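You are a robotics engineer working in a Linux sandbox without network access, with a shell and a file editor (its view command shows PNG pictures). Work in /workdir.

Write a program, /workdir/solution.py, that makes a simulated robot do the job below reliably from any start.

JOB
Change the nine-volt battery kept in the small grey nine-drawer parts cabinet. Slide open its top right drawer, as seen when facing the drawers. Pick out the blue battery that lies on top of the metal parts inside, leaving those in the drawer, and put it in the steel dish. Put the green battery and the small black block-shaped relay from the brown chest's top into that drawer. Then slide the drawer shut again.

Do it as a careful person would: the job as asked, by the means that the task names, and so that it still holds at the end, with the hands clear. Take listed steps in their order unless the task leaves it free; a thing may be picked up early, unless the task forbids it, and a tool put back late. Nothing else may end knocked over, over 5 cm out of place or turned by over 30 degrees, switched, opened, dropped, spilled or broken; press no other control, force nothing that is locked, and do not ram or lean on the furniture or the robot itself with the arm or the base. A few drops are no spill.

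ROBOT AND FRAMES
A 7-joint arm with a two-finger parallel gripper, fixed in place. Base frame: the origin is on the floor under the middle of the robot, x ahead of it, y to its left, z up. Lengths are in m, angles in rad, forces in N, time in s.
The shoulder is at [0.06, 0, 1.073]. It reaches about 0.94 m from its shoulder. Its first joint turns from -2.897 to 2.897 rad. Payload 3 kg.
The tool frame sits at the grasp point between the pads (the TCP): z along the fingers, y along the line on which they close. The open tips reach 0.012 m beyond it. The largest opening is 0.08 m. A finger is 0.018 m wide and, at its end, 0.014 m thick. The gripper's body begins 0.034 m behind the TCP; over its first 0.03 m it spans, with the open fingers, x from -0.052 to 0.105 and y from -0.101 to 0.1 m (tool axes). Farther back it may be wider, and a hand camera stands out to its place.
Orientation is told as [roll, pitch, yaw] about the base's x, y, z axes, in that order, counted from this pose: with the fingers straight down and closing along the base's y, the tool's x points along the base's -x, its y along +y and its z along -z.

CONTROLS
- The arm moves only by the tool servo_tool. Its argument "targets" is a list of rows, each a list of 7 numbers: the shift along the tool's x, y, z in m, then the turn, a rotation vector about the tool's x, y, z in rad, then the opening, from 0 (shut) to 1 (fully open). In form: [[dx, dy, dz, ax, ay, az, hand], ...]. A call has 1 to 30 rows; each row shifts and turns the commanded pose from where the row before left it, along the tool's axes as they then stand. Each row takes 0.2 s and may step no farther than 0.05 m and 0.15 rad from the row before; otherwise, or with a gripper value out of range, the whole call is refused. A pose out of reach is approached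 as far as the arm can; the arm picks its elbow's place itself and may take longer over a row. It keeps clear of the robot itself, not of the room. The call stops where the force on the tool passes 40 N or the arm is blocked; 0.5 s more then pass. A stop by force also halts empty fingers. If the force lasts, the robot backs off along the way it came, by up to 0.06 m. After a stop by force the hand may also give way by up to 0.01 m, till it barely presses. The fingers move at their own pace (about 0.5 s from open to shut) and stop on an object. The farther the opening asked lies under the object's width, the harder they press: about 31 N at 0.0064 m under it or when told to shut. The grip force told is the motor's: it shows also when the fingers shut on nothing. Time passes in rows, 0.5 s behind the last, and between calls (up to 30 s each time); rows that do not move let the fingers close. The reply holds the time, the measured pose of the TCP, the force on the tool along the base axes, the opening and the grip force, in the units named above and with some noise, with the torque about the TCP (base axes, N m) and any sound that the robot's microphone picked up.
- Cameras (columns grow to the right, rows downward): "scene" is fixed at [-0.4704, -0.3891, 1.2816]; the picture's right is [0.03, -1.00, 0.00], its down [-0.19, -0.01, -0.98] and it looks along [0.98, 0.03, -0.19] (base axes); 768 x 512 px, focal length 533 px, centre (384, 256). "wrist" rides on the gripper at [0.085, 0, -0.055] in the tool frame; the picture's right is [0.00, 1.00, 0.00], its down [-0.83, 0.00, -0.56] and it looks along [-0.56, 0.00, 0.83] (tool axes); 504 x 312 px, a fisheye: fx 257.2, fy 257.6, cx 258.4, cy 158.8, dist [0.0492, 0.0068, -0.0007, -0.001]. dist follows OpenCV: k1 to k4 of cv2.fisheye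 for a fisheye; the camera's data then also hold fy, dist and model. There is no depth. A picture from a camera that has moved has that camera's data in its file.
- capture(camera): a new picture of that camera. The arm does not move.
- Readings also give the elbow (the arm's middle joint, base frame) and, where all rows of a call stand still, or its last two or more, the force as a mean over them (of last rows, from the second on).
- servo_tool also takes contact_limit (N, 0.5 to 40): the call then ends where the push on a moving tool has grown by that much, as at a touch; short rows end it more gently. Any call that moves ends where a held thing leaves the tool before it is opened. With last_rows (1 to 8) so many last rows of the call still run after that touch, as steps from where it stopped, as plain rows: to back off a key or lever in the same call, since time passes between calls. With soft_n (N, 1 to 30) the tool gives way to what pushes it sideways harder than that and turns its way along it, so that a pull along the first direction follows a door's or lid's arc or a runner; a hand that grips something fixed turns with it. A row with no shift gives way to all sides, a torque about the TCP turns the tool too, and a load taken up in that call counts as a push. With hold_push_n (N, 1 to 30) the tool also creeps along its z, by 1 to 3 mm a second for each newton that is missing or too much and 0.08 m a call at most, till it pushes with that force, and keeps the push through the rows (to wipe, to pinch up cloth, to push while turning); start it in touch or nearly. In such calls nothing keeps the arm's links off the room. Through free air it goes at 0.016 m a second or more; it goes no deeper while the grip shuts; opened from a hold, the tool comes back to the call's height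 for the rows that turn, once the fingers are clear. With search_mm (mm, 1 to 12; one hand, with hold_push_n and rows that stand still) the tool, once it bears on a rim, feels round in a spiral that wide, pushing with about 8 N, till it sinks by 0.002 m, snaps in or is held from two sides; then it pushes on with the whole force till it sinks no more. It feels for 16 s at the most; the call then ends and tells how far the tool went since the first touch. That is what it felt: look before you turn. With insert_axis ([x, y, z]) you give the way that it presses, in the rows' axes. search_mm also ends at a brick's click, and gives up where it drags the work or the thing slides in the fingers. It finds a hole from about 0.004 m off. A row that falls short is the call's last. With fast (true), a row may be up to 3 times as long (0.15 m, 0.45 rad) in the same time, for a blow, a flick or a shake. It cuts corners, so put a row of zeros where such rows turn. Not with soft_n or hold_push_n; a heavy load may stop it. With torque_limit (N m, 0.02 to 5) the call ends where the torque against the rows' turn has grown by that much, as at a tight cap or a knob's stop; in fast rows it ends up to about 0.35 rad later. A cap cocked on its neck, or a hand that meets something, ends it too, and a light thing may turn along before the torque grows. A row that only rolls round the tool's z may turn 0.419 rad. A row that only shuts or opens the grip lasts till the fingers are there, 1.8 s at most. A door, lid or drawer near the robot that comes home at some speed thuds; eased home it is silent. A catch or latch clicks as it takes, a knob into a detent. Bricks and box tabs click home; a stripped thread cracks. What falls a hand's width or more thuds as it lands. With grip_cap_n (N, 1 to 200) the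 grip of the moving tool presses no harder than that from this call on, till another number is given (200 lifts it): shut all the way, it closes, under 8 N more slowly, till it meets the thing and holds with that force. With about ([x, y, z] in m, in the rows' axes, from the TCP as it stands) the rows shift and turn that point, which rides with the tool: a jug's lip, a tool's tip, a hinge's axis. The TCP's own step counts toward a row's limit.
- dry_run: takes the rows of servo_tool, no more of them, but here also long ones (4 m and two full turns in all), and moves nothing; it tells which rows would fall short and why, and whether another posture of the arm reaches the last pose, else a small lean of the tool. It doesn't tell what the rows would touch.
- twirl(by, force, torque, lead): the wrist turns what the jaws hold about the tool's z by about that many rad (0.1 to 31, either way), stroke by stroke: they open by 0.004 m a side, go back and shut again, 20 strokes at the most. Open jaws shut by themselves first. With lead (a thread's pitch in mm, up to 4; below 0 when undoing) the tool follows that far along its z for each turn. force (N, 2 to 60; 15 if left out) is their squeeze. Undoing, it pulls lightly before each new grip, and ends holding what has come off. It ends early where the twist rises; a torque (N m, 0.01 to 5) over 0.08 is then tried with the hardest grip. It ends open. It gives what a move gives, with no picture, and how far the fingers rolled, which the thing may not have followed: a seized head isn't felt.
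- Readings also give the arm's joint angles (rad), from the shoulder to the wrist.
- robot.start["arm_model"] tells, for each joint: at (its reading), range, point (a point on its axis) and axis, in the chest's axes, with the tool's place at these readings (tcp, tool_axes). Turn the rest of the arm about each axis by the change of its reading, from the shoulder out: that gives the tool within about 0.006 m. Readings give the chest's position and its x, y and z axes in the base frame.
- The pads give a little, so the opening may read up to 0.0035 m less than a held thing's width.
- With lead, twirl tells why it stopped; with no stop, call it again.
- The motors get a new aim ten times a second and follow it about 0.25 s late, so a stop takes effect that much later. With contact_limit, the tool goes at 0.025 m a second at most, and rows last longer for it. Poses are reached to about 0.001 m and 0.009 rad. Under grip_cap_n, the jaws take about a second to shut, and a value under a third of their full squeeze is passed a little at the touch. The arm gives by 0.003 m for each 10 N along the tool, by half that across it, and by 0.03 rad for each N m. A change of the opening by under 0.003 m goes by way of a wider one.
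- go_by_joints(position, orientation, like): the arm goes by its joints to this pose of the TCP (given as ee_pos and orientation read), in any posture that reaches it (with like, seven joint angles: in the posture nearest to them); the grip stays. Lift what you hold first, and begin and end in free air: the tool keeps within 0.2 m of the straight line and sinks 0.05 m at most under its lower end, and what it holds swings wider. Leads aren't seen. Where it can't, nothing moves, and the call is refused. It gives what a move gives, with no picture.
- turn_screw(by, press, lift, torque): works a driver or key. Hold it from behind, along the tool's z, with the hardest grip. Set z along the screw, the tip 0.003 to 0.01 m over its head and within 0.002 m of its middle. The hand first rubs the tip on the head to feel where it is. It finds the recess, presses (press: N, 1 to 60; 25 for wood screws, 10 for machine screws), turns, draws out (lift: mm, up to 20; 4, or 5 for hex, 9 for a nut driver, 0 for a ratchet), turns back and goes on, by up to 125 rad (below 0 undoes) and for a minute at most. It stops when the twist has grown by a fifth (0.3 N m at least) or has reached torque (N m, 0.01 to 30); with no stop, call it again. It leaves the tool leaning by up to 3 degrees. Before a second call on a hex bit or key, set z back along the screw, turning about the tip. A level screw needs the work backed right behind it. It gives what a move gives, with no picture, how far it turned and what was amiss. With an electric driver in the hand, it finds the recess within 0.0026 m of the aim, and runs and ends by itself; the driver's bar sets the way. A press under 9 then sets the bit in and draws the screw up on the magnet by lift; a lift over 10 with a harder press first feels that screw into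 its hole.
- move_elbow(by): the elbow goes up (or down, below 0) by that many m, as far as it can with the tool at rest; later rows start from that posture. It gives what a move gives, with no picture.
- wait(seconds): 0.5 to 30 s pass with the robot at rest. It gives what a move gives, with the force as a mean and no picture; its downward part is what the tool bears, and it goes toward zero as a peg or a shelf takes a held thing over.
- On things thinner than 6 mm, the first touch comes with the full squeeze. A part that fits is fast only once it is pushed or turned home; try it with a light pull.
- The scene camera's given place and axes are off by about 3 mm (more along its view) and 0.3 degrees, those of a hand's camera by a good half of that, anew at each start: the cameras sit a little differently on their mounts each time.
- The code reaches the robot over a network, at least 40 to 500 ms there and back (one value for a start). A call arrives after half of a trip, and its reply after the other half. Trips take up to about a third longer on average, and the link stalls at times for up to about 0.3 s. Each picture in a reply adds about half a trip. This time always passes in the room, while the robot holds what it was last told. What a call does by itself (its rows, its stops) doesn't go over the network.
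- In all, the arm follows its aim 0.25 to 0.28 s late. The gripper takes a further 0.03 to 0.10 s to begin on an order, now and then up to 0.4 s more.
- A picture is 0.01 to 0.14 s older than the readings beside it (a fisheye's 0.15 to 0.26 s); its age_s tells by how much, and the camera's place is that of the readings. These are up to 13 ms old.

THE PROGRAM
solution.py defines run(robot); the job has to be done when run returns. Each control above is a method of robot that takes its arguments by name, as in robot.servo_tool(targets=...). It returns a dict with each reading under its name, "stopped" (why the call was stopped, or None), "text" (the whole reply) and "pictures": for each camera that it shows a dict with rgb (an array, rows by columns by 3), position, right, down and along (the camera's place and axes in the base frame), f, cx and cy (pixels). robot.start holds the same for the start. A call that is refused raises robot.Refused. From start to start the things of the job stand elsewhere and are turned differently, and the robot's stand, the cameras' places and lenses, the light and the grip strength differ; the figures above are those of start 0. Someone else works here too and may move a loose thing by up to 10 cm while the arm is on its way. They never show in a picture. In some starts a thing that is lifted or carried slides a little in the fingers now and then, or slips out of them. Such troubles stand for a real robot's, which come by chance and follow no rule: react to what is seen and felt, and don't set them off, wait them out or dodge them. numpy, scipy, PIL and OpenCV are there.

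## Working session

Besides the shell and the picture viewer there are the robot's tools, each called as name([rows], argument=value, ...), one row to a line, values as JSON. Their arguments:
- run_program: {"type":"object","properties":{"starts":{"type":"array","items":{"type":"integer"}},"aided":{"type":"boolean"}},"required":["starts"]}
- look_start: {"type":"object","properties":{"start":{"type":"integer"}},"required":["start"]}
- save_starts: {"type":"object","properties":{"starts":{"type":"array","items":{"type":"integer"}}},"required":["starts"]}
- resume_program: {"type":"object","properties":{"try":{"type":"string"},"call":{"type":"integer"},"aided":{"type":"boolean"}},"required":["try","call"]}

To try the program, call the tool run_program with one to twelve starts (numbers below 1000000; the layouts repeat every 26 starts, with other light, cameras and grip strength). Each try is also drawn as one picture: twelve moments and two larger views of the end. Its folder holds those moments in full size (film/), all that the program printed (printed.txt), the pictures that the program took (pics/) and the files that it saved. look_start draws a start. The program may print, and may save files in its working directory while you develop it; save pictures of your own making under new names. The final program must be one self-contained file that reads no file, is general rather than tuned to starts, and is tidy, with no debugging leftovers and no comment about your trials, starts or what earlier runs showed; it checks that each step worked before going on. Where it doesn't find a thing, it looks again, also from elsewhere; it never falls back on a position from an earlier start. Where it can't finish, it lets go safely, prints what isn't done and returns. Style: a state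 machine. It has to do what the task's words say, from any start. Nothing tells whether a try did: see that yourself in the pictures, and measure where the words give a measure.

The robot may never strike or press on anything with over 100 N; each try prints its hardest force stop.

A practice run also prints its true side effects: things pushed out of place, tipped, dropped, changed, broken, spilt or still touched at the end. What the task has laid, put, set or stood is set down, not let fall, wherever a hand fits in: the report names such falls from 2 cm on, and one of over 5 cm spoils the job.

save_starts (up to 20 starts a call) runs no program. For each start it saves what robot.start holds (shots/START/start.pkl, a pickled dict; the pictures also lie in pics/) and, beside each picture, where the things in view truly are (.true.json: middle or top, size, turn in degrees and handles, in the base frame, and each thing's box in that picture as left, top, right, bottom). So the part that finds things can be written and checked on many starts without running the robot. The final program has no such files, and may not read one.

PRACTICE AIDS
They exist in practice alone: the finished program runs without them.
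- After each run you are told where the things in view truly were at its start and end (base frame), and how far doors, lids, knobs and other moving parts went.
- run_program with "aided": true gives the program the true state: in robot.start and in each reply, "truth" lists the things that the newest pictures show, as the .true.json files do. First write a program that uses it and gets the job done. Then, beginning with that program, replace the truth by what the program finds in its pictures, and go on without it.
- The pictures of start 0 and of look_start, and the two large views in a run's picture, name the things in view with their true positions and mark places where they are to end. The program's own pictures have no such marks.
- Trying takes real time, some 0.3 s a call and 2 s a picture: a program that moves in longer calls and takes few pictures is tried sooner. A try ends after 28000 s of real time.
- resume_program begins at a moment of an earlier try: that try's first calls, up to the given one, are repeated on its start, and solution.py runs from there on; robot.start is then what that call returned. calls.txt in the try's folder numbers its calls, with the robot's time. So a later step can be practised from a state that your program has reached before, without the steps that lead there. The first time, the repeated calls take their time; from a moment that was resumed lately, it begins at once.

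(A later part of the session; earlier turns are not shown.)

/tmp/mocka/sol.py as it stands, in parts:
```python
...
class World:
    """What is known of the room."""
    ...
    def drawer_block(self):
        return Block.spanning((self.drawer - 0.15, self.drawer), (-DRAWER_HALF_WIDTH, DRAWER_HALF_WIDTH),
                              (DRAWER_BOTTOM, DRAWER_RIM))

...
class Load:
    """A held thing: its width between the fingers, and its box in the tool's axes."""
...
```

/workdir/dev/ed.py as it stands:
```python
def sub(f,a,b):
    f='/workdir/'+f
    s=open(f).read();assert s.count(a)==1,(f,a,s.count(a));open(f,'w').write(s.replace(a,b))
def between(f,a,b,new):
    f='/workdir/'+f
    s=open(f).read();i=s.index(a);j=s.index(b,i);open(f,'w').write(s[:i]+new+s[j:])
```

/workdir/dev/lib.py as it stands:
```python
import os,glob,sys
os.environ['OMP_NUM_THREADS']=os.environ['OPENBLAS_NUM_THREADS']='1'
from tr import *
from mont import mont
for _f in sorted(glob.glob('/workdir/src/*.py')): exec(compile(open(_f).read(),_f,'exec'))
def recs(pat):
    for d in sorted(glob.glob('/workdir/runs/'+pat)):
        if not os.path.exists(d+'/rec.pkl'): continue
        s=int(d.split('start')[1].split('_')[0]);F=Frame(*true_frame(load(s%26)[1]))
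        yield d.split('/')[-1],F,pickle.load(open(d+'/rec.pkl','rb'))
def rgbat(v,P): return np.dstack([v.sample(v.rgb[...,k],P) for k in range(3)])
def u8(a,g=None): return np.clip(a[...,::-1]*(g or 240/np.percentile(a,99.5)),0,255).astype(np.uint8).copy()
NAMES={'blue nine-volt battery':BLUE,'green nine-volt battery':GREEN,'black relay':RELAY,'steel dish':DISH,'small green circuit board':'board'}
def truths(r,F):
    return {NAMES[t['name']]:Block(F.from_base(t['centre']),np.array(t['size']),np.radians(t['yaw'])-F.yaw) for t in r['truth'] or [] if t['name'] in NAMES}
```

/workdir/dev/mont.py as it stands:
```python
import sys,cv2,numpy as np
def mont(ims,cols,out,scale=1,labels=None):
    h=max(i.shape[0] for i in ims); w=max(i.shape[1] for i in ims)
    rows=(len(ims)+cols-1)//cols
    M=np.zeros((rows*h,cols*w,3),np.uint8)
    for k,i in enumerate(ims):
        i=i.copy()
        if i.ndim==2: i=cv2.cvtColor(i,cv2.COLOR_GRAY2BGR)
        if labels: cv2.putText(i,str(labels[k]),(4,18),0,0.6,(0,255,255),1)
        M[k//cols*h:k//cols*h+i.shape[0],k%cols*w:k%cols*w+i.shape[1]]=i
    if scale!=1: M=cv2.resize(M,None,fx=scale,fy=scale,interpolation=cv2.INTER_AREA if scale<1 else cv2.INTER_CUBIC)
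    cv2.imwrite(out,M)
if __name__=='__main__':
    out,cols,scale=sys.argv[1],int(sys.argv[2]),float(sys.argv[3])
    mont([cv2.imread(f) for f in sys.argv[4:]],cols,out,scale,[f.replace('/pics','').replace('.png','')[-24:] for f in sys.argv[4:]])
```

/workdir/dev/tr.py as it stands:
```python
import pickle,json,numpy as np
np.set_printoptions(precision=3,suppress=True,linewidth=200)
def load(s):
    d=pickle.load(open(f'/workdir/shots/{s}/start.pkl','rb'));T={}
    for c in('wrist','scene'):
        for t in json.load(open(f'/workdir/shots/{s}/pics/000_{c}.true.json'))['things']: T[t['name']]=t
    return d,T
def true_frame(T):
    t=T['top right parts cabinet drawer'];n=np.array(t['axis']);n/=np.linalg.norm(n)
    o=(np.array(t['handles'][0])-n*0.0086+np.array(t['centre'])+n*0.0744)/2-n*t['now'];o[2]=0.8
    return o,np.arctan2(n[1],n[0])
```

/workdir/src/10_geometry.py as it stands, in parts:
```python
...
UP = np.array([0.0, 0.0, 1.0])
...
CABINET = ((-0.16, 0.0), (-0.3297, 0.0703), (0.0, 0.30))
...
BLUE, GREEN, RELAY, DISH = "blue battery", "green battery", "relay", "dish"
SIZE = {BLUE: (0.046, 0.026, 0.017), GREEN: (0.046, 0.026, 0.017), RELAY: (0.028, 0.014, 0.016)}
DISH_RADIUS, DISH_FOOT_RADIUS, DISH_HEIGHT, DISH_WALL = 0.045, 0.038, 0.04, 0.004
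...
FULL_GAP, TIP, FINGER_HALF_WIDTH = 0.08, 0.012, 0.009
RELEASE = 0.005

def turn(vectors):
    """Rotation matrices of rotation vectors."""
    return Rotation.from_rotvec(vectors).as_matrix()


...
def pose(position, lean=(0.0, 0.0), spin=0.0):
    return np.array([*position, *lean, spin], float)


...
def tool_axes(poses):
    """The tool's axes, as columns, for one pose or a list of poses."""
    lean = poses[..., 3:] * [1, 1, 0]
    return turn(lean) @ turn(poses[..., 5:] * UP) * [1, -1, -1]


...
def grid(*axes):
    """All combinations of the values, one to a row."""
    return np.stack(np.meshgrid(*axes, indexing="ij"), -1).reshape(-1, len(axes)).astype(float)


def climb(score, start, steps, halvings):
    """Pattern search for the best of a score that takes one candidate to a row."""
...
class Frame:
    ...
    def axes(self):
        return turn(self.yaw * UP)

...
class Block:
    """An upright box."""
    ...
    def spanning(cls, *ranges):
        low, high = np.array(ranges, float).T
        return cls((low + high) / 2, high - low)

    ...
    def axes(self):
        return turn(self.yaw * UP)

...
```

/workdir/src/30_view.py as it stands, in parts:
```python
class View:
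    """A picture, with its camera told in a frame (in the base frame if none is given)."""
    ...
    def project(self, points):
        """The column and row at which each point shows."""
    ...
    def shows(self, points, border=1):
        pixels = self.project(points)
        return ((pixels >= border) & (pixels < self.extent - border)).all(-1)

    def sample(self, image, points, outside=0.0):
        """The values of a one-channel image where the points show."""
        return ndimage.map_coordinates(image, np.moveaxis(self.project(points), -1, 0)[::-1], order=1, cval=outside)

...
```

View /workdir/dev/m1.png

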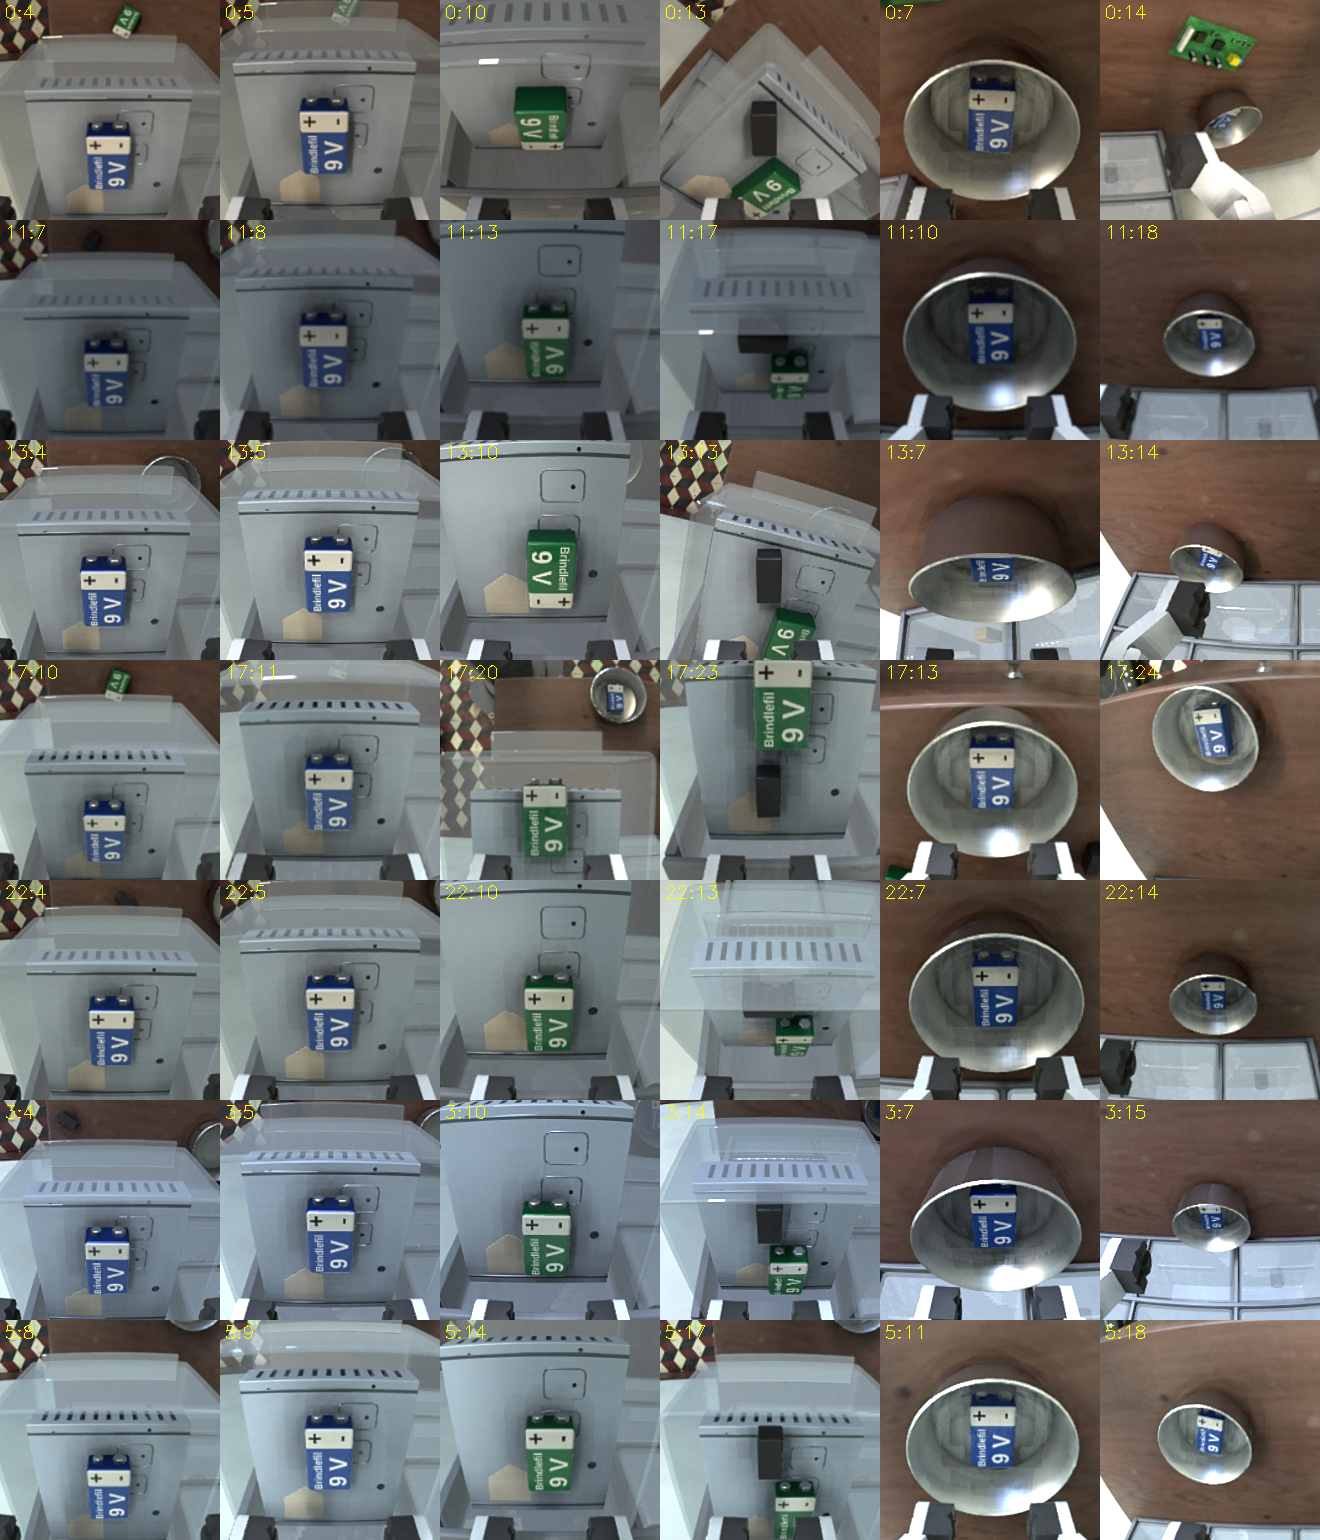

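```bash
cd /workdir && cat > src/34_sheet.py <<'E'


def ramp(values, zero, one):
    return ((values - zero) / (one - zero)).clip(0, 1)


def disc(radius):
    return cv2.getStructuringElement(cv2.MORPH_ELLIPSE, (2 * radius + 1,) * 2)


class Sheet:
    """A picture redrawn on a level plane, one millimetre to the cell, with rows along x."""

    CELL = 0.001
    CORNERS = grid((-0.5, 0.5), (-0.5, 0.5), (0, 1))
    EDGES = np.array([(corner, corner | bit) for corner in range(8) for bit in (1, 2, 4) if not corner & bit]).T

    def __init__(self, view, area, height, screens):
        """Screens are the blocks, each with a margin, that may hide the plane."""
        xs, ys = (np.arange(*span, self.CELL) for span in area)
        self.eye, self.corner, self.height = view.eye, np.array([xs[0], ys[0]]), height
        points = grid(xs[1::3], ys[1::3], [height]).reshape(len(xs[1::3]), -1, 3)

        def spread(coarse):
            return cv2.warpAffine(np.float32(coarse), np.float32([[3, 0, 1], [0, 3, 1]]), (len(ys), len(xs)),
                                  borderMode=cv2.BORDER_REPLICATE)

        distance = np.linalg.norm(points - view.eye, axis=2)
        clear = view.shows(points, 2) & (distance < min(0.55, 5 * (view.eye[2] - height)))
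        for screen, margin in screens:
            clear[clear] = ~screen.hides(view.eye, points[clear], margin)
        self.clear = spread(clear) > 0.9
        rgb = cv2.remap(cv2.GaussianBlur(view.rgb, (0, 0), 0.8), spread(view.project(points)), None, cv2.INTER_LINEAR)
        red, self.light, blue = np.moveaxis(np.log(rgb + 4), 2, 0)
        self.red, self.blue = red - self.light, blue - self.light

    def cells(self, points):
        """The row and column at which each point shows."""
        stretch = (self.eye[2] - self.height) / np.maximum(self.eye[2] - points[..., 2:], 0.004)
        return (self.eye[:2] + (points - self.eye)[..., :2] * stretch - self.corner) / self.CELL

    def place(self, cell, rise=0.0):
        """The point, this far above the plane, that shows at the cell."""
        point = np.r_[self.corner + np.array(cell) * self.CELL, self.height]
        return point + (self.eye - point) * rise / (self.eye[2] - self.height)

    def outline(self, points, grow=0):
        """The cells that a convex body with these points covers."""
        mask = np.zeros(self.clear.shape, np.uint8)
        cv2.fillConvexPoly(mask, cv2.convexHull(self.cells(points)[:, ::-1].round().astype(np.int32)), 1)
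        return cv2.dilate(mask, disc(grow)) > 0

    def running_sums(self, values):
        values = cv2.GaussianBlur(np.float32(values * self.clear), (0, 0), 1.2)
        return np.pad(values.cumsum(1) - values / 2, ((1, 1), (0, 0)))

    def cover(self, sums, places, size, foot):
        """For boxes at the places (x, y, yaw), the total of a map over the cells that each covers."""
        corners = (self.CORNERS * size) @ turn(places[:, 2:] * UP).transpose(0, 2, 1)
        cells = self.cells(corners + (places * [1, 1, 0] + foot * UP)[:, None])
        low, high = cells[..., 0].min(1), cells[..., 0].max(1)
        rows = np.linspace(low, high, 65, axis=1)[:, 1::2]
        a, b = (cells[:, None, ends] for ends in self.EDGES)
        share = (rows[..., None] - a[..., 0]) / (b[..., 0] - a[..., 0] + 1e-9)
        cuts = np.where((share >= 0) & (share <= 1), a[..., 1] + share * (b - a)[..., 1], np.nan)
        left, right = (ndimage.map_coordinates(sums, [rows + 1, end.reduce(cuts, 2)], order=1, mode="nearest")
                       for end in (np.fmin, np.fmax))
        return (right - left).mean(1) * (high - low)


def peaks(values, least, count, apart):
    """The cells of the highest peaks of a map."""
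    values, found = values.copy(), []
    while len(found) < count and values.max() > least:
        row, column = map(int, np.unravel_index(values.argmax(), values.shape))
        found.append((row, column))
        cv2.circle(values, (column, row), apart, 0, -1)
    return found


class Surface(Sheet):
    """A sheet on something that bears things, with maps of how surely each cell shows each of them."""

    WOOD_HUE = (0.24, -0.13)

    def classify(self, wooden, steel=False):
        """Steel marks the cells of a wooden surface that show the dish's inside."""
        ground = self.clear & ~np.asarray(steel)
        red, blue, light = (values - np.median(values[ground]) for values in (self.red, self.blue, self.light))
        if wooden:
            self.foreign = ramp(0.5 * blue.clip(0) - red, 0.09, 0.21)
            black = self.foreign * ramp(light, 0.45, 0.15)
            red, blue = red + self.WOOD_HUE[0], blue + self.WOOD_HUE[1]
            if np.any(steel):
                black[steel] = ramp(light[steel] - np.median(light[steel]), -0.6, -1.0)
                self.foreign[steel] = 0.5
        else:
            self.foreign = ramp(np.hypot(red, blue), 0.06, 0.16) * ramp(red, 0.2, 0.14)
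            black = ramp(light, -0.5, -0.9)
        self.own = {GREEN: ramp(np.minimum(-red, -2 * blue), 0.1, 0.3), BLUE: ramp(np.minimum(blue, -2 * red), 0.1, 0.3)}
        self.own[RELAY] = black * (1 - self.own[GREEN]) * (1 - self.own[BLUE])

    def likeness(self, name):
        """How surely each cell belongs to the thing, counting a battery's pale print."""
        own = self.own[name] * self.clear
        if name == RELAY:
            return own
        return np.maximum(cv2.morphologyEx(own, cv2.MORPH_CLOSE, disc(5)), 0.8 * self.foreign * cv2.dilate(own, disc(14)))

    def judge(self, name, block, likeness):
        """The share of the block that is in view, how well it matches there, and how much that spills round it."""
        place = np.array([[*block.centre[:2], block.yaw]])
        inside, near, wide = (self.outline(block.points(), grow) & self.clear for grow in (0, 3, 9))
        whole = cv2.contourArea(cv2.convexHull(np.float32(self.cells(block.points()))))
        around = np.maximum(self.own[name], self.foreign * (self.foreign > 0.5) * (name == RELAY and self.height == 0))
        return (inside.sum() / whole, likeness[inside].sum() / (inside.sum() + 1),
                around[wide & ~near].sum() / ((wide & ~near).sum() + 1), self.own[name][inside].sum() / (inside.sum() + 1))

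    def fit(self, name, sums, cell, foot):
        """The block near the cell, on whichever of the thing's faces, that covers the most of the map."""
        length, width, height = SIZE[name]
        rests = [((length, width, height), 1.0), ((width, height, length), 0.88)]
        if width - height > 0.004:
            rests.append(((length, height, width), 0.94))
        fits = []
        for size, trust in rests:
            def score(places):
                return self.cover(sums, places, size, foot)

            starts = grid((-0.008, 0, 0.008), (-0.008, 0, 0.008), np.arange(0, np.pi, 0.26))
            starts[:, :2] += self.place(cell, size[2] / 2)[:2]
            (x, y, yaw), total = climb(score, starts[score(starts).argmax()], (0.003, 0.003, 0.12), 4)
            fits.append((trust * total, Block(np.array([x, y, foot + size[2] / 2]), np.array(size), yaw)))
        return max(fits, key=lambda fit: fit[0])[1]

    def candidates(self, name, foot_at):
        likeness = self.likeness(name)
        sums = self.running_sums(2 * likeness - 1)
        for cell in peaks(cv2.GaussianBlur(np.float32(likeness * self.clear), (0, 0), 6), 0.4, 4, 35):
            block = self.fit(name, sums, cell, foot_at(cell))
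            yield block, self.judge(name, block, likeness)


def find_rim(sheet):
    """For each cell of a sheet at the rim's height: how surely the dish's rim runs round it, and the share of that in view."""
    slope = np.gradient(cv2.GaussianBlur(sheet.light, (0, 0), 0.8))
    slope = slope[0] + 1j * slope[1]
    grain = slope ** 2 / (np.abs(slope) ** 2 + 0.03 ** 2) * sheet.clear
    rows, columns = np.mgrid[-50:51, -50:51] * sheet.CELL
    ring = np.exp(-((np.hypot(rows, columns) - DISH_RADIUS + 0.0015) / 0.0022) ** 2)
    ring, angle = ring / ring.sum(), 2 * np.arctan2(columns, rows)
    across, along, share = (cv2.filter2D(np.float32(values), -1, kernel, borderType=cv2.BORDER_CONSTANT) for values, kernel in
                            ((grain.real, ring * np.cos(angle)), (grain.imag, ring * np.sin(angle)), (sheet.clear, ring)))
    return (across + along) / np.maximum(share, 0.6), share
E
cat > src/36_eyes.py <<'E'


class HandScreen:
    """The parts of the hand, and what it holds, that stand in its camera's view."""

    def __init__(self, arm):
        self.origin, self.axes = arm.pose[:3], tool_axes(arm.pose)
        side = arm.gap / 2
        self.blocks = [Block.spanning((-0.01, 0.01), (-side - 0.014, side + 0.014), (-0.01, TIP)),
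                       Block.spanning((-0.01, 0.011), (-side - 0.027, side + 0.027), (-0.04, -0.01)),
                       Block.spanning((-0.03, 0.024), (-0.11, 0.11), (-0.1, -0.034))]
        if arm.load:
            points = np.r_[arm.load.points(), arm.load.points() - SLIDE * self.axes[2]]
            self.blocks.append(Block.spanning(*zip(points.min(0), points.max(0))))

    def hides(self, eye, points, margin):
        eye, points = ((each - self.origin) @ self.axes for each in (eye, points))
        return np.any([block.hides(eye, points, margin) for block in self.blocks], 0)
E
sed -i 's/^RELEASE = 0.005/RELEASE, SLIDE = 0.005, 0.012/' src/10_geometry.py
cd dev && cat >> lib.py <<'E'
class FakeArm(Arm):
    def __init__(s,r,F):
        s.reading=r['reading'];s.frame=F;s.load=r['load'] and Load(**r['load']);s.r=r
    def picture(s,c): return s.r['pic']
E
cat > t12.py <<'E'
from lib import *
import time
t0=time.time();rows=[];ims=[];L=[]
for n,F,R in recs('00[56]*'):
    D=None
    for k,r in enumerate(R):
        if DISH in truths(r,F): D=truths(r,F)[DISH];break
    for k,r in enumerate(R):
        v=View(r['pic'],F);T=truths(r,F);D=T.get(DISH,D);w=World(drawer=r['drawer'])
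        sc=[(HandScreen(FakeArm(r,F)),.004),(Block.spanning(*CABINET),.004),(w.drawer_block(),.004)]
        s=Sheet(v,((-.2,.32),(-.82,.13)),DISH_HEIGHT,sc);sco,sh=find_rim(s)
        c=tuple(((D.centre[:2]-s.corner)/.001).round().astype(int));pk=peaks(sco,.1,3,25)
        good=[p for p in pk if np.hypot(*np.subtract(p,c))<15];bad=[p for p in pk if p not in good]
        e=(s.place(good[0])-D.centre)[:2]*1e3 if good else np.zeros(2)+99
        d=D.centre+.02*UP-v.eye
        rows.append((n[2:3]+n[9:],k,sh[c],sco[good[0]] if good else 0,sco[bad[0]] if bad else 0,*e,np.linalg.norm(d),np.degrees(np.arcsin(-d[2]/np.linalg.norm(d)))))
print(len(rows),time.time()-t0)
A=np.array([r[2:] for r in rows]);print('false max',np.sort(A[:,2])[-8:])
ok=(A[:,0]>.6);print('true',ok.sum(),np.percentile(A[ok,1],[0,5,25,50,100]),'err',np.percentile(np.hypot(A[ok,3],A[ok,4]),[50,90,100]))
for r in rows:
    if r[2]>.3 and(r[3]<.45 or np.hypot(*r[5:7])>5) or r[4]>.3: print(r[0],r[1],np.round(r[2:],2))
E
python t12.py
```

```text
184 11.358400821685791
false max [0.463 0.464 0.466 0.466 0.471 0.475 0.478 0.493]
true 52 [0.42  0.49  0.64  0.7   0.826] err [2.673 5.511 8.927]
52 0 [ 0.08  0.    0.41 99.   99.    0.43 73.44]
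52 1 [-0.    0.    0.4  99.   99.    0.29 55.89]
52 2 [ 0.59  0.8   0.4  -2.6   4.    0.23 31.55]
52 3 [ 1.    0.72  0.42 -3.6   2.    0.2  62.96]
52 4 [-0.    0.    0.42 99.   99.    0.29  7.89]
52 10 [ 0.61  0.79  0.33  0.4   1.    0.13 50.37]
52 11 [ 0.61  0.8   0.34  0.4   2.    0.13 50.41]
52 12 [ 0.    0.    0.31 99.   99.    0.13 34.83]
52 17 [ 0.31  0.48  0.25 -4.6   2.    0.41 57.28]
52 18 [ 1.    0.73  0.32 -1.6   1.    0.2  63.72]
57 0 [ 1.    0.64  0.41 -2.73 -3.25  0.46 62.99]
57 1 [ 0.49  0.71  0.4  -2.73 -2.25  0.27 61.64]
57 2 [ 0.    0.    0.32 99.   99.    0.25 29.34]
57 3 [ 0.62  0.66  0.36  2.27 -3.25  0.31 35.04]
57 5 [ 0.06  0.    0.31 99.   99.    0.33 70.06]
57 6 [ 0.47  0.47  0.4   3.27 -1.25  0.14 20.87]
57 7 [ 1.    0.45  0.4  -0.98 -0.25  0.14 21.27]
57 8 [ 0.    0.    0.33 99.   99.    0.15 37.77]
57 11 [ 0.72  0.42  0.46 -2.98 -3.25  0.21 24.28]
57 13 [ 0.56  0.55  0.31  4.02 -0.25  0.36 74.29]
57 14 [ 0.61  0.65  0.38  3.02 -3.25  0.31 35.44]
58 0 [ 0.39  0.54  0.39  4.33  0.37  0.56 46.84]
58 1 [ 0.5   0.57  0.48 -1.67 -5.63  0.44 32.67]
58 2 [ 0.4   0.39  0.38 -1.67 -0.63  0.44 22.76]
58 3 [ 0.35  0.27  0.34 -2.67 -1.63  0.38 27.85]
58 4 [ 0.02  0.    0.45 99.   99.    0.33 10.65]
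58 5 [ 0.    0.    0.39 99.   99.    0.36  9.82]
58 6 [-0.    0.    0.34 99.   99.    0.37  9.47]
58 7 [ 0.45  0.55  0.38  4.33 -0.63  0.54 40.56]
58 8 [ 0.47  0.57  0.39  3.33  0.37  0.53 40.92]
58 11 [ 0.    0.    0.32 99.   99.    0.32 23.08]
58 12 [ 0.38  0.47  0.45  3.33  1.37  0.55 44.49]
58 13 [ 0.35  0.4   0.44  4.33  0.37  0.55 44.37]
58 14 [-0.    0.    0.4  99.   99.    0.35 15.2 ]
58 15 [ 0.44  0.53  0.38  3.33  1.37  0.53 40.91]
58 16 [ 0.44  0.51  0.4   3.33  1.37  0.53 40.53]
60 0 [ 0.37  0.55  0.4   3.83  1.12  0.56 46.79]
60 1 [ 0.5   0.59  0.47 -2.17  1.12  0.47 30.75]
60 2 [ 0.34  0.33  0.3  -8.17 -8.88  0.48 14.79]
60 3 [ 0.54  0.58  0.34 -2.17 -7.88  0.38 27.74]
60 4 [ 0.42  0.55  0.43  1.83  1.12  0.56 39.38]
60 5 [ 0.51  0.68  0.47  1.83  0.12  0.55 39.48]
60 8 [ 0.    0.    0.44 99.   99.    0.37  6.1 ]
60 11 [ 0.    0.    0.31 99.   99.    0.25 20.58]
60 12 [ 0.    0.    0.46 99.   99.    0.61 34.87]
60 13 [-0.    0.    0.44 99.   99.    0.61 34.57]
60 14 [ 0.56  0.52  0.34 -0.17 -5.88  0.38 28.44]
611 0 [ 1.    0.54  0.4   8.86  1.08  0.45 65.77]
611 1 [ 0.37  0.57  0.39 -2.14  0.08  0.29 54.95]
611 2 [ 0.64  0.7   0.32  0.86  2.08  0.26 27.48]
611 3 [ 0.82  0.71  0.36  0.86 -0.92  0.26 44.97]
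611 6 [ 0.34  0.39  0.25  1.86  2.08  0.21 24.88]
611 7 [ 1.    0.65  0.36 -1.14  0.08  0.4  61.86]
611 8 [ 0.8   0.67  0.47 -0.14 -0.92  0.39 62.35]
611 9 [ 0.62  0.83  0.41  1.86  0.08  0.13 49.81]
611 10 [ 0.62  0.82  0.41  2.86 -0.33  0.13 49.81]
611 11 [ 0.    0.    0.36 99.   99.    0.21 30.42]
611 14 [-0.    0.    0.46 99.   99.    0.2  10.78]
611 15 [ 0.    0.    0.31 99.   99.    0.33  3.72]
611 16 [ 0.26  0.42  0.31 -2.14 -1.33  0.37 56.88]
611 17 [ 0.29  0.45  0.31 -2.14 -0.33  0.37 57.04]
611 18 [ 0.82  0.76  0.31  0.86 -0.33  0.25 44.44]
613 0 [ 1.    0.64  0.38 -2.86 -2.26  0.47 60.3 ]
613 1 [ 0.68  0.64  0.36 -0.86 -3.26  0.29 56.4 ]
613 3 [ 0.34  0.48  0.33  2.14 -0.26  0.32 34.33]
613 6 [ 0.69  0.63  0.46 -0.86 -1.26  0.14 23.39]
613 7 [ 1.    0.42  0.46 -2.86  2.74  0.14 22.85]
613 11 [ 0.    0.    0.31 99.   99.    0.18 33.67]
613 12 [ 0.02  0.    0.38 99.   99.    0.39 67.74]
613 13 [ 0.    0.    0.4  99.   99.    0.39 68.1 ]
613 14 [ 0.32  0.47  0.33  2.14 -1.26  0.32 33.79]
617 0 [ 0.    0.    0.4  99.   99.    0.41 80.83]
617 1 [ 0.    0.    0.35 99.   99.    0.25 75.59]
617 2 [ 0.69  0.77  0.34 -1.6  -0.63  0.15 54.01]
617 3 [ 1.    0.73  0.36 -1.6  -2.63  0.21 56.78]
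617 4 [ 0.    0.    0.36 99.   99.    0.11 45.24]
617 5 [-0.    0.    0.36 99.   99.    0.26 19.93]
617 6 [ 0.07  0.    0.39 99.   99.    0.25 22.06]
617 7 [ 0.38  0.54  0.42 -2.6  -1.63  0.13 45.89]
617 8 [ 0.38  0.54  0.42 -2.6  -1.63  0.13 45.81]
617 9 [ 0.    0.    0.31 99.   99.    0.12 47.37]
617 16 [ 0.    0.    0.31 99.   99.    0.18 40.28]
617 19 [ 1.    0.67  0.44 -0.6  -2.63  0.41 66.45]
617 20 [ 1.    0.66  0.43 -1.6  -1.63  0.41 66.73]
617 21 [ 0.37  0.49  0.42 -2.6  -1.63  0.13 45.09]
617 24 [ 1.    0.77  0.33 -1.6  -1.63  0.21 56.8 ]
622 0 [ 1.    0.63  0.38 -0.58 -4.97  0.45 63.89]
622 1 [ 0.44  0.65  0.36 -1.58 -4.97  0.3  53.58]
622 2 [ 0.55  0.66  0.31 -0.58 -5.97  0.28 25.59]
622 3 [ 0.66  0.67  0.31  3.42 -4.97  0.27 42.36]
622 4 [ 1.    0.62  0.45 -1.58 -5.97  0.4  60.81]
622 5 [ 0.76  0.6   0.49  5.42 -1.97  0.4  61.23]
622 6 [ 0.66  0.75  0.41  2.42 -4.97  0.13 51.6 ]
622 7 [ 0.59  0.78  0.41  2.42 -3.97  0.13 49.36]
622 11 [ 0.    0.    0.43 99.   99.    0.15 16.02]
622 12 [ 0.17  0.31  0.32 -1.58 -5.97  0.37 53.46]
622 13 [ 0.23  0.37  0.33  0.42 -4.97  0.37 53.37]
622 14 [ 0.66  0.65  0.34  3.42 -4.97  0.27 41.79]
63 0 [ 1.    0.63  0.39 -2.34 -3.83  0.47 60.34]
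63 1 [ 0.76  0.7   0.35 -2.34 -4.83  0.31 51.41]
63 2 [ 0.27  0.3   0.32  0.66 -3.83  0.3  23.86]
63 3 [ 0.36  0.49  0.36  2.66 -1.83  0.3  36.82]
63 4 [ 0.6   0.68  0.41 -0.34 -4.83  0.4  60.96]
63 5 [ 0.4   0.47  0.3   2.66 -3.83  0.39 62.09]
63 6 [ 0.61  0.73  0.41 -0.34 -2.83  0.13 39.06]
63 7 [ 0.59  0.72  0.4  -0.34 -2.83  0.14 38.75]
63 8 [ 0.44  0.43  0.29 -0.34 -1.83  0.25 21.05]
63 11 [ 0.    0.    0.44 99.   99.    0.21 11.26]
63 12 [ 0.    0.    0.33 99.   99.    0.35  6.64]
63 13 [ 0.76  0.75  0.46 -0.34 -4.83  0.39 57.29]
63 14 [ 0.74  0.76  0.48 -0.34 -4.83  0.39 57.47]
63 15 [ 0.34  0.47  0.35  2.66 -0.83  0.3  36.52]
65 0 [ 0.51  0.71  0.39 -3.04 -0.69  0.43 72.44]
65 1 [ 0.    0.    0.36 99.   99.    0.25 71.19]
65 3 [ 1.    0.72  0.34 -1.04 -1.69  0.24 47.22]
65 4 [ 0.4   0.55  0.45 -2.04 -0.69  0.06 86.37]
65 9 [ 0.34  0.37  0.27 -1.04 -1.69  0.37 71.97]
65 10 [ 0.61  0.78  0.39  1.96 -1.69  0.13 50.25]
65 11 [ 0.6   0.78  0.39  1.67 -0.98  0.13 49.6 ]
65 12 [ 0.18  0.25  0.37  4.67 -1.98  0.11 52.54]
65 15 [ 0.45  0.64  0.35 -0.33  2.02  0.13 42.94]
65 18 [ 1.    0.74  0.34 -0.33  0.02  0.24 47.41]
68 0 [ 0.38  0.47  0.39  3.33  0.37  0.56 46.79]
68 1 [ 0.5   0.52  0.46 -1.67  0.37  0.44 32.61]
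68 2 [ 0.39  0.    0.38 99.   99.    0.44 22.85]
68 3 [ 0.35  0.35  0.31 -2.67 -2.63  0.38 27.88]
68 4 [ 0.02  0.    0.44 99.   99.    0.33 10.63]
68 5 [ 0.    0.    0.44 99.   99.    0.33 10.34]
68 6 [-0.    0.    0.42 99.   99.    0.33 15.86]
68 7 [ 0.49  0.6   0.41  1.33  0.37  0.29 18.16]
68 8 [ 0.49  0.61  0.41  1.33  0.37  0.29 18.2 ]
```

```bash
cd /workdir/dev && cat > t13.py <<'E'
from lib import *
ims=[];L=[]
want={'52':(2,3,10),'57':(3,6,7,11),'622':(3,4,6),'613':(6,7),'63':(6,),'611':(0,3,9),'68':(7,),'60':(3,)}
for n,F,R in recs('00[56]*'):
    for k in want.get(n[2:3]+n[9:],()):
        r=R[k];v=View(r['pic'],F);D=truths(r,F)[DISH]
        a=np.arange(-.06,.06,.0005);P=(grid(a,a,[0])+D.centre*[1,1,0]+.04*UP).reshape(240,240,3)
        im=u8(rgbat(v,P),2.2)
        for t in np.arange(0,6.28,.2): cv2.circle(im,(int(120+90*np.cos(t)+.5),int(120+90*np.sin(t)+.5)),1,(0,0,255),-1)
        ims.append(im);L.append(f'{n[2:3]+n[9:]}:{k} {np.degrees(D.yaw)%360:.0f}')
mont(ims,6,'m1.png',1,L)
E
python t13.py
```

```text
(no output)
```

View /workdir/dev/m1.png

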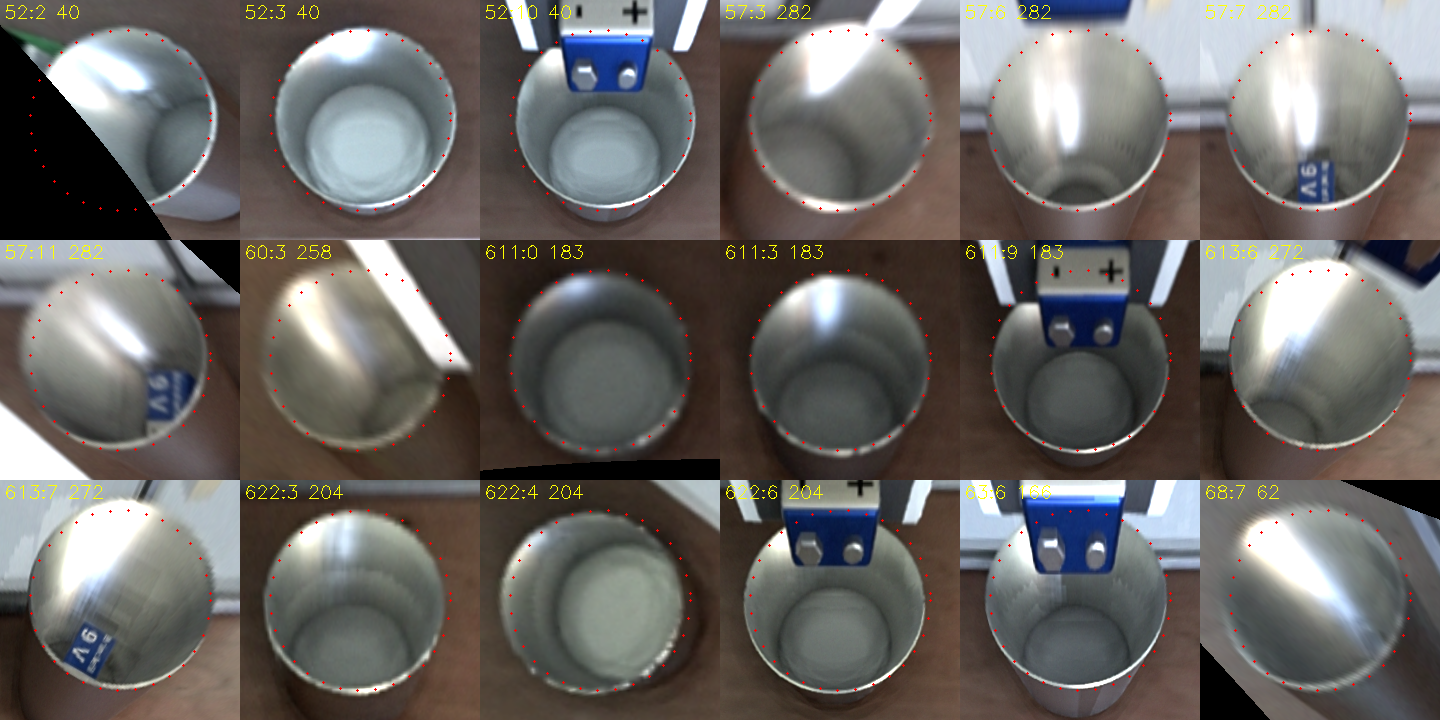

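```bash
cd /workdir/dev && cat > t14.py <<'E'
from lib import *
ims=[];acc=0
def toolview(p,rd):
    v=View(p);A=Rotation.from_euler("xyz",rd["orientation"]).as_matrix()*[-1,1,-1];v.eye=(v.eye-rd['ee_pos'])@A;v.axes=A.T@v.axes;return v
if __name__=='__main__':
  for s in range(26):
    d,T=load(s);v=toolview(d['pictures']['wrist'],d)
    if s<8: print(v.eye*1e3,v.axes[:,2],d['finger_gap'])
    zs=np.arange(.02,-.035,-.0002);ys=np.arange(-.005,.04,.0002)
    im=np.hstack([rgbat(v,np.stack(np.broadcast_arrays(.009,sg*(d['finger_gap']/2+ys[None]),zs[:,None]),-1)) for sg in(-1,1)]);acc=acc+im/26
    if s<5: ims.append(u8(im))
  ims.append(u8(acc))
  for im in ims: im[::50,::3]=(0,0,255);im[::3,25:225:50]=(0,0,255);im[::3,250::50]=(0,0,255)
  mont(ims,3,'m1.png')
E
python t14.py
```

```text
[ 84.   -0.4 -55.7] [-0.562  0.001  0.827] 0.0798
[ 86.7  -0.7 -55.7] [-0.563  0.002  0.827] 0.0801
[ 84.9  -1.5 -55.6] [-0.561  0.001  0.828] 0.08
[ 85.    1.7 -55.7] [-0.562  0.     0.827] 0.0799
[ 87.   -0.6 -55.7] [-0.562 -0.002  0.827] 0.08
[ 85.4  -0.9 -55.4] [-0.562 -0.001  0.827] 0.0797
[ 85.998  -0.872 -55.4  ] [-0.563 -0.002  0.827] 0.0801
[ 84.2   0.9 -55.6] [-0.562  0.     0.827] 0.0799
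```

View /workdir/dev/m1.png

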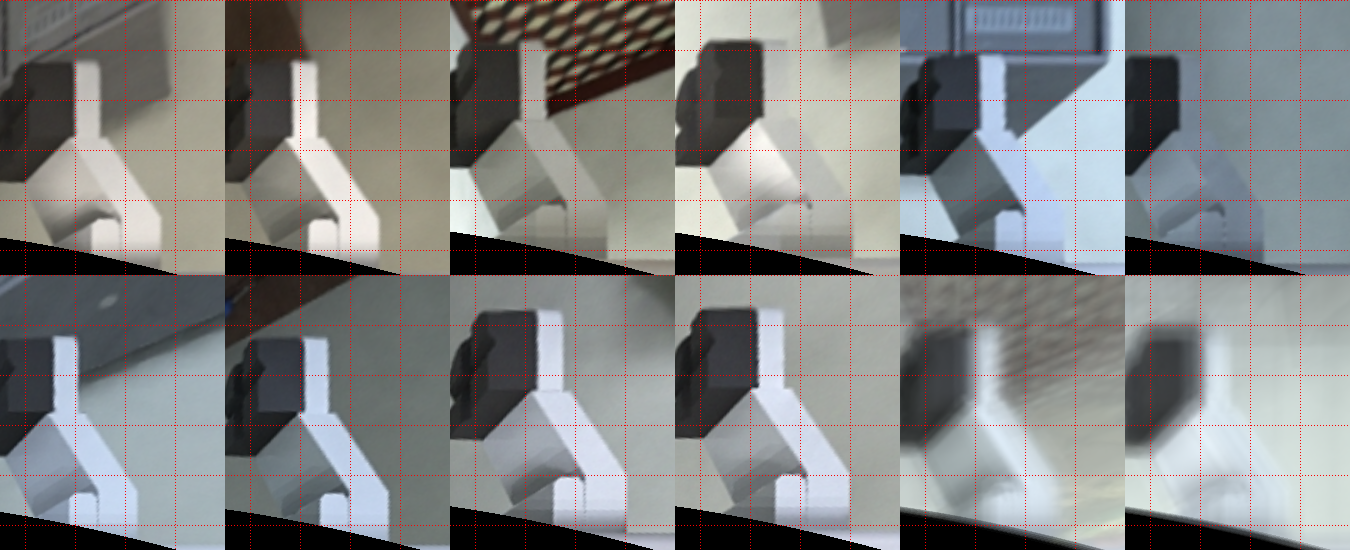

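```bash
cd /workdir && cat >> src/30_view.py <<'E'


def mounting_error(picture, tcp, axes, gap):
    """How far the hand's camera sits from its given place, in the tool's axes, judged by the black pads' borders."""
    view, spread = View(picture), np.linspace(-0.004, 0.006, 9)
    border, outward = [], []
    for side in (-1, 1):
        y = [side * (gap / 2 + 0.010)]
        border += [grid([FINGER_HALF_WIDTH], y, spread), grid(spread, y, [-0.0062])]
        outward += [[(0, side * 0.0005, 0)], [-0.0007 * UP]]
    shade = cv2.GaussianBlur(np.sqrt(view.rgb.mean(2)), (0, 0), 1.0)

    def contrast(errors):
        light, dark = (view.sample(shade, tcp + (border + way * np.array(outward) - errors[:, None, None]) @ axes.T)
                       for way in (1, -1))
        return (light - dark).mean((1, 2))

    starts = grid(*[np.arange(-0.006, 0.0061, 0.001)] * 3)
    return climb(contrast, starts[contrast(starts).argmax()], [0.0005] * 3, 4)[0]
E
cd dev && cat >> lib.py <<'E'
def axes_of(rd): return Rotation.from_euler("xyz",rd["orientation"]).as_matrix()*[-1,1,-1]
def merr(p,rd): return mounting_error(p,np.array(rd['ee_pos']),axes_of(rd),rd['finger_gap'])
def crecs(pat):
    for n,F,R in recs(pat):
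        R=[r for r in R if r['cam']=='wrist'];e=merr(R[0]['pic'],R[0]['reading'])
        for r in R: r['pic']['position']=r['pic']['position']+axes_of(r['reading'])@e
        yield n,F,R
E
cat > t15.py <<'E'
from lib import *
E=np.array([merr(d['pictures']['wrist'],d) for d in(load(s)[0] for s in range(26))])*1e3;print(E.mean(0),E.std(0))
for n,F,R in recs('00[56]*'):
    e=np.array([merr(r['pic'],r['reading']) for r in R if r['reading']['finger_gap']>.07])*1e3
    print(n,E[int(n[9:])].round(1),e.mean(0).round(1),e.std(0).round(2))
E
python t15.py
sed -i 's/DISH_RADIUS + 0.0015) \/ 0.0022/DISH_RADIUS) \/ 0.0016/' ../src/34_sheet.py
sed -i 's/in recs(/in crecs(/; /^for r in rows/,$d' t12.py; python t12.py
```

```text
[ 0.724 -0.12  -2.175] [1.555 1.471 1.477]
005_start2 [ 2.6  2.6 -3.2] [ 2.8  2.3 -3.2] [0.11 0.15 0.14]
005_start7 [ 0.7 -1.7 -0.9] [-0.  -1.8 -1. ] [0.32 0.21 0.23]
005_start8 [ 0.2  0.  -2.9] [ 0.8 -1.2 -2.3] [0.6  0.38 0.27]
006_start0 [ 1.4  0.8 -0.8] [ 1.7  0.1 -1.2] [0.14 0.13 0.26]
006_start11 [-0.1  1.  -5.4] [ 0.9  0.3 -5.1] [0.18 0.23 0.16]
006_start13 [-0.7 -0.9 -0.2] [ 0.  -1.4  0.2] [0.22 0.14 0.16]
006_start17 [ 1.3 -0.8 -4.6] [ 2.7 -0.9 -4.6] [0.26 0.2  0.3 ]
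006_start22 [-1.3 -2.4 -1.9] [-0.4 -2.9 -1.4] [0.18 0.16 0.08]
006_start3 [ 2.8 -2.6 -1.8] [ 1.7 -2.  -1.3] [0.21 0.21 0.16]
006_start5 [ 0.8 -0.1 -2.8] [ 0.3 -0.7 -2.5] [0.19 0.17 0.19]
006_start8 [ 0.2  0.  -2.9] [ 0.6 -1.2 -2.5] [0.14 0.07 0.12]
184 11.375423192977905
false max [0.484 0.492 0.497 0.502 0.502 0.505 0.51  0.53 ]
true 49 [0.502 0.552 0.706 0.788 0.844] err [2.005 4.601 8.041]
```

```bash
cd /workdir/dev && python - <<'E'
from ed import *
sub('src/30_view.py',"np.linspace(-0.004, 0.006, 9)","np.linspace(-0.002, 0.007, 9)")
sub('src/30_view.py',"grid([FINGER_HALF_WIDTH], y, spread), grid(spread, y, [-0.0062])","grid([0.0083], y, spread), grid(spread, y, [-0.004])")
E
cat > t15.py <<'E'
from lib import *
E=np.array([merr(d['pictures']['wrist'],d) for d in(load(s)[0] for s in range(26))])*1e3;print(E.mean(0),E.std(0))
for n,F,R in recs('006*[137]'):
    e=np.array([(r['pic']['position']-np.array(r['reading']['ee_pos']))@axes_of(r['reading']) for r in R])*1e3
    print(n,e.mean(0).round(1),e.std(0).round(2))
E
python t15.py; python t12.py
```

```text
[ 0.017 -0.106  0.103] [1.566 1.485 1.47 ]
006_start11 [ 85.3   1.3 -55.8] [0.55 0.29 0.29]
006_start13 [ 85.3   0.9 -55.5] [0.41 0.4  0.21]
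006_start17 [ 84.6   0.8 -55.6] [0.35 0.92 0.21]
006_start3 [ 85.8   1.1 -56. ] [0.63 0.27 0.29]
184 11.612353563308716
false max [0.477 0.486 0.489 0.501 0.502 0.504 0.512 0.512]
true 50 [0.488 0.62  0.744 0.817 0.887] err [1.194 2.418 4.239]
```

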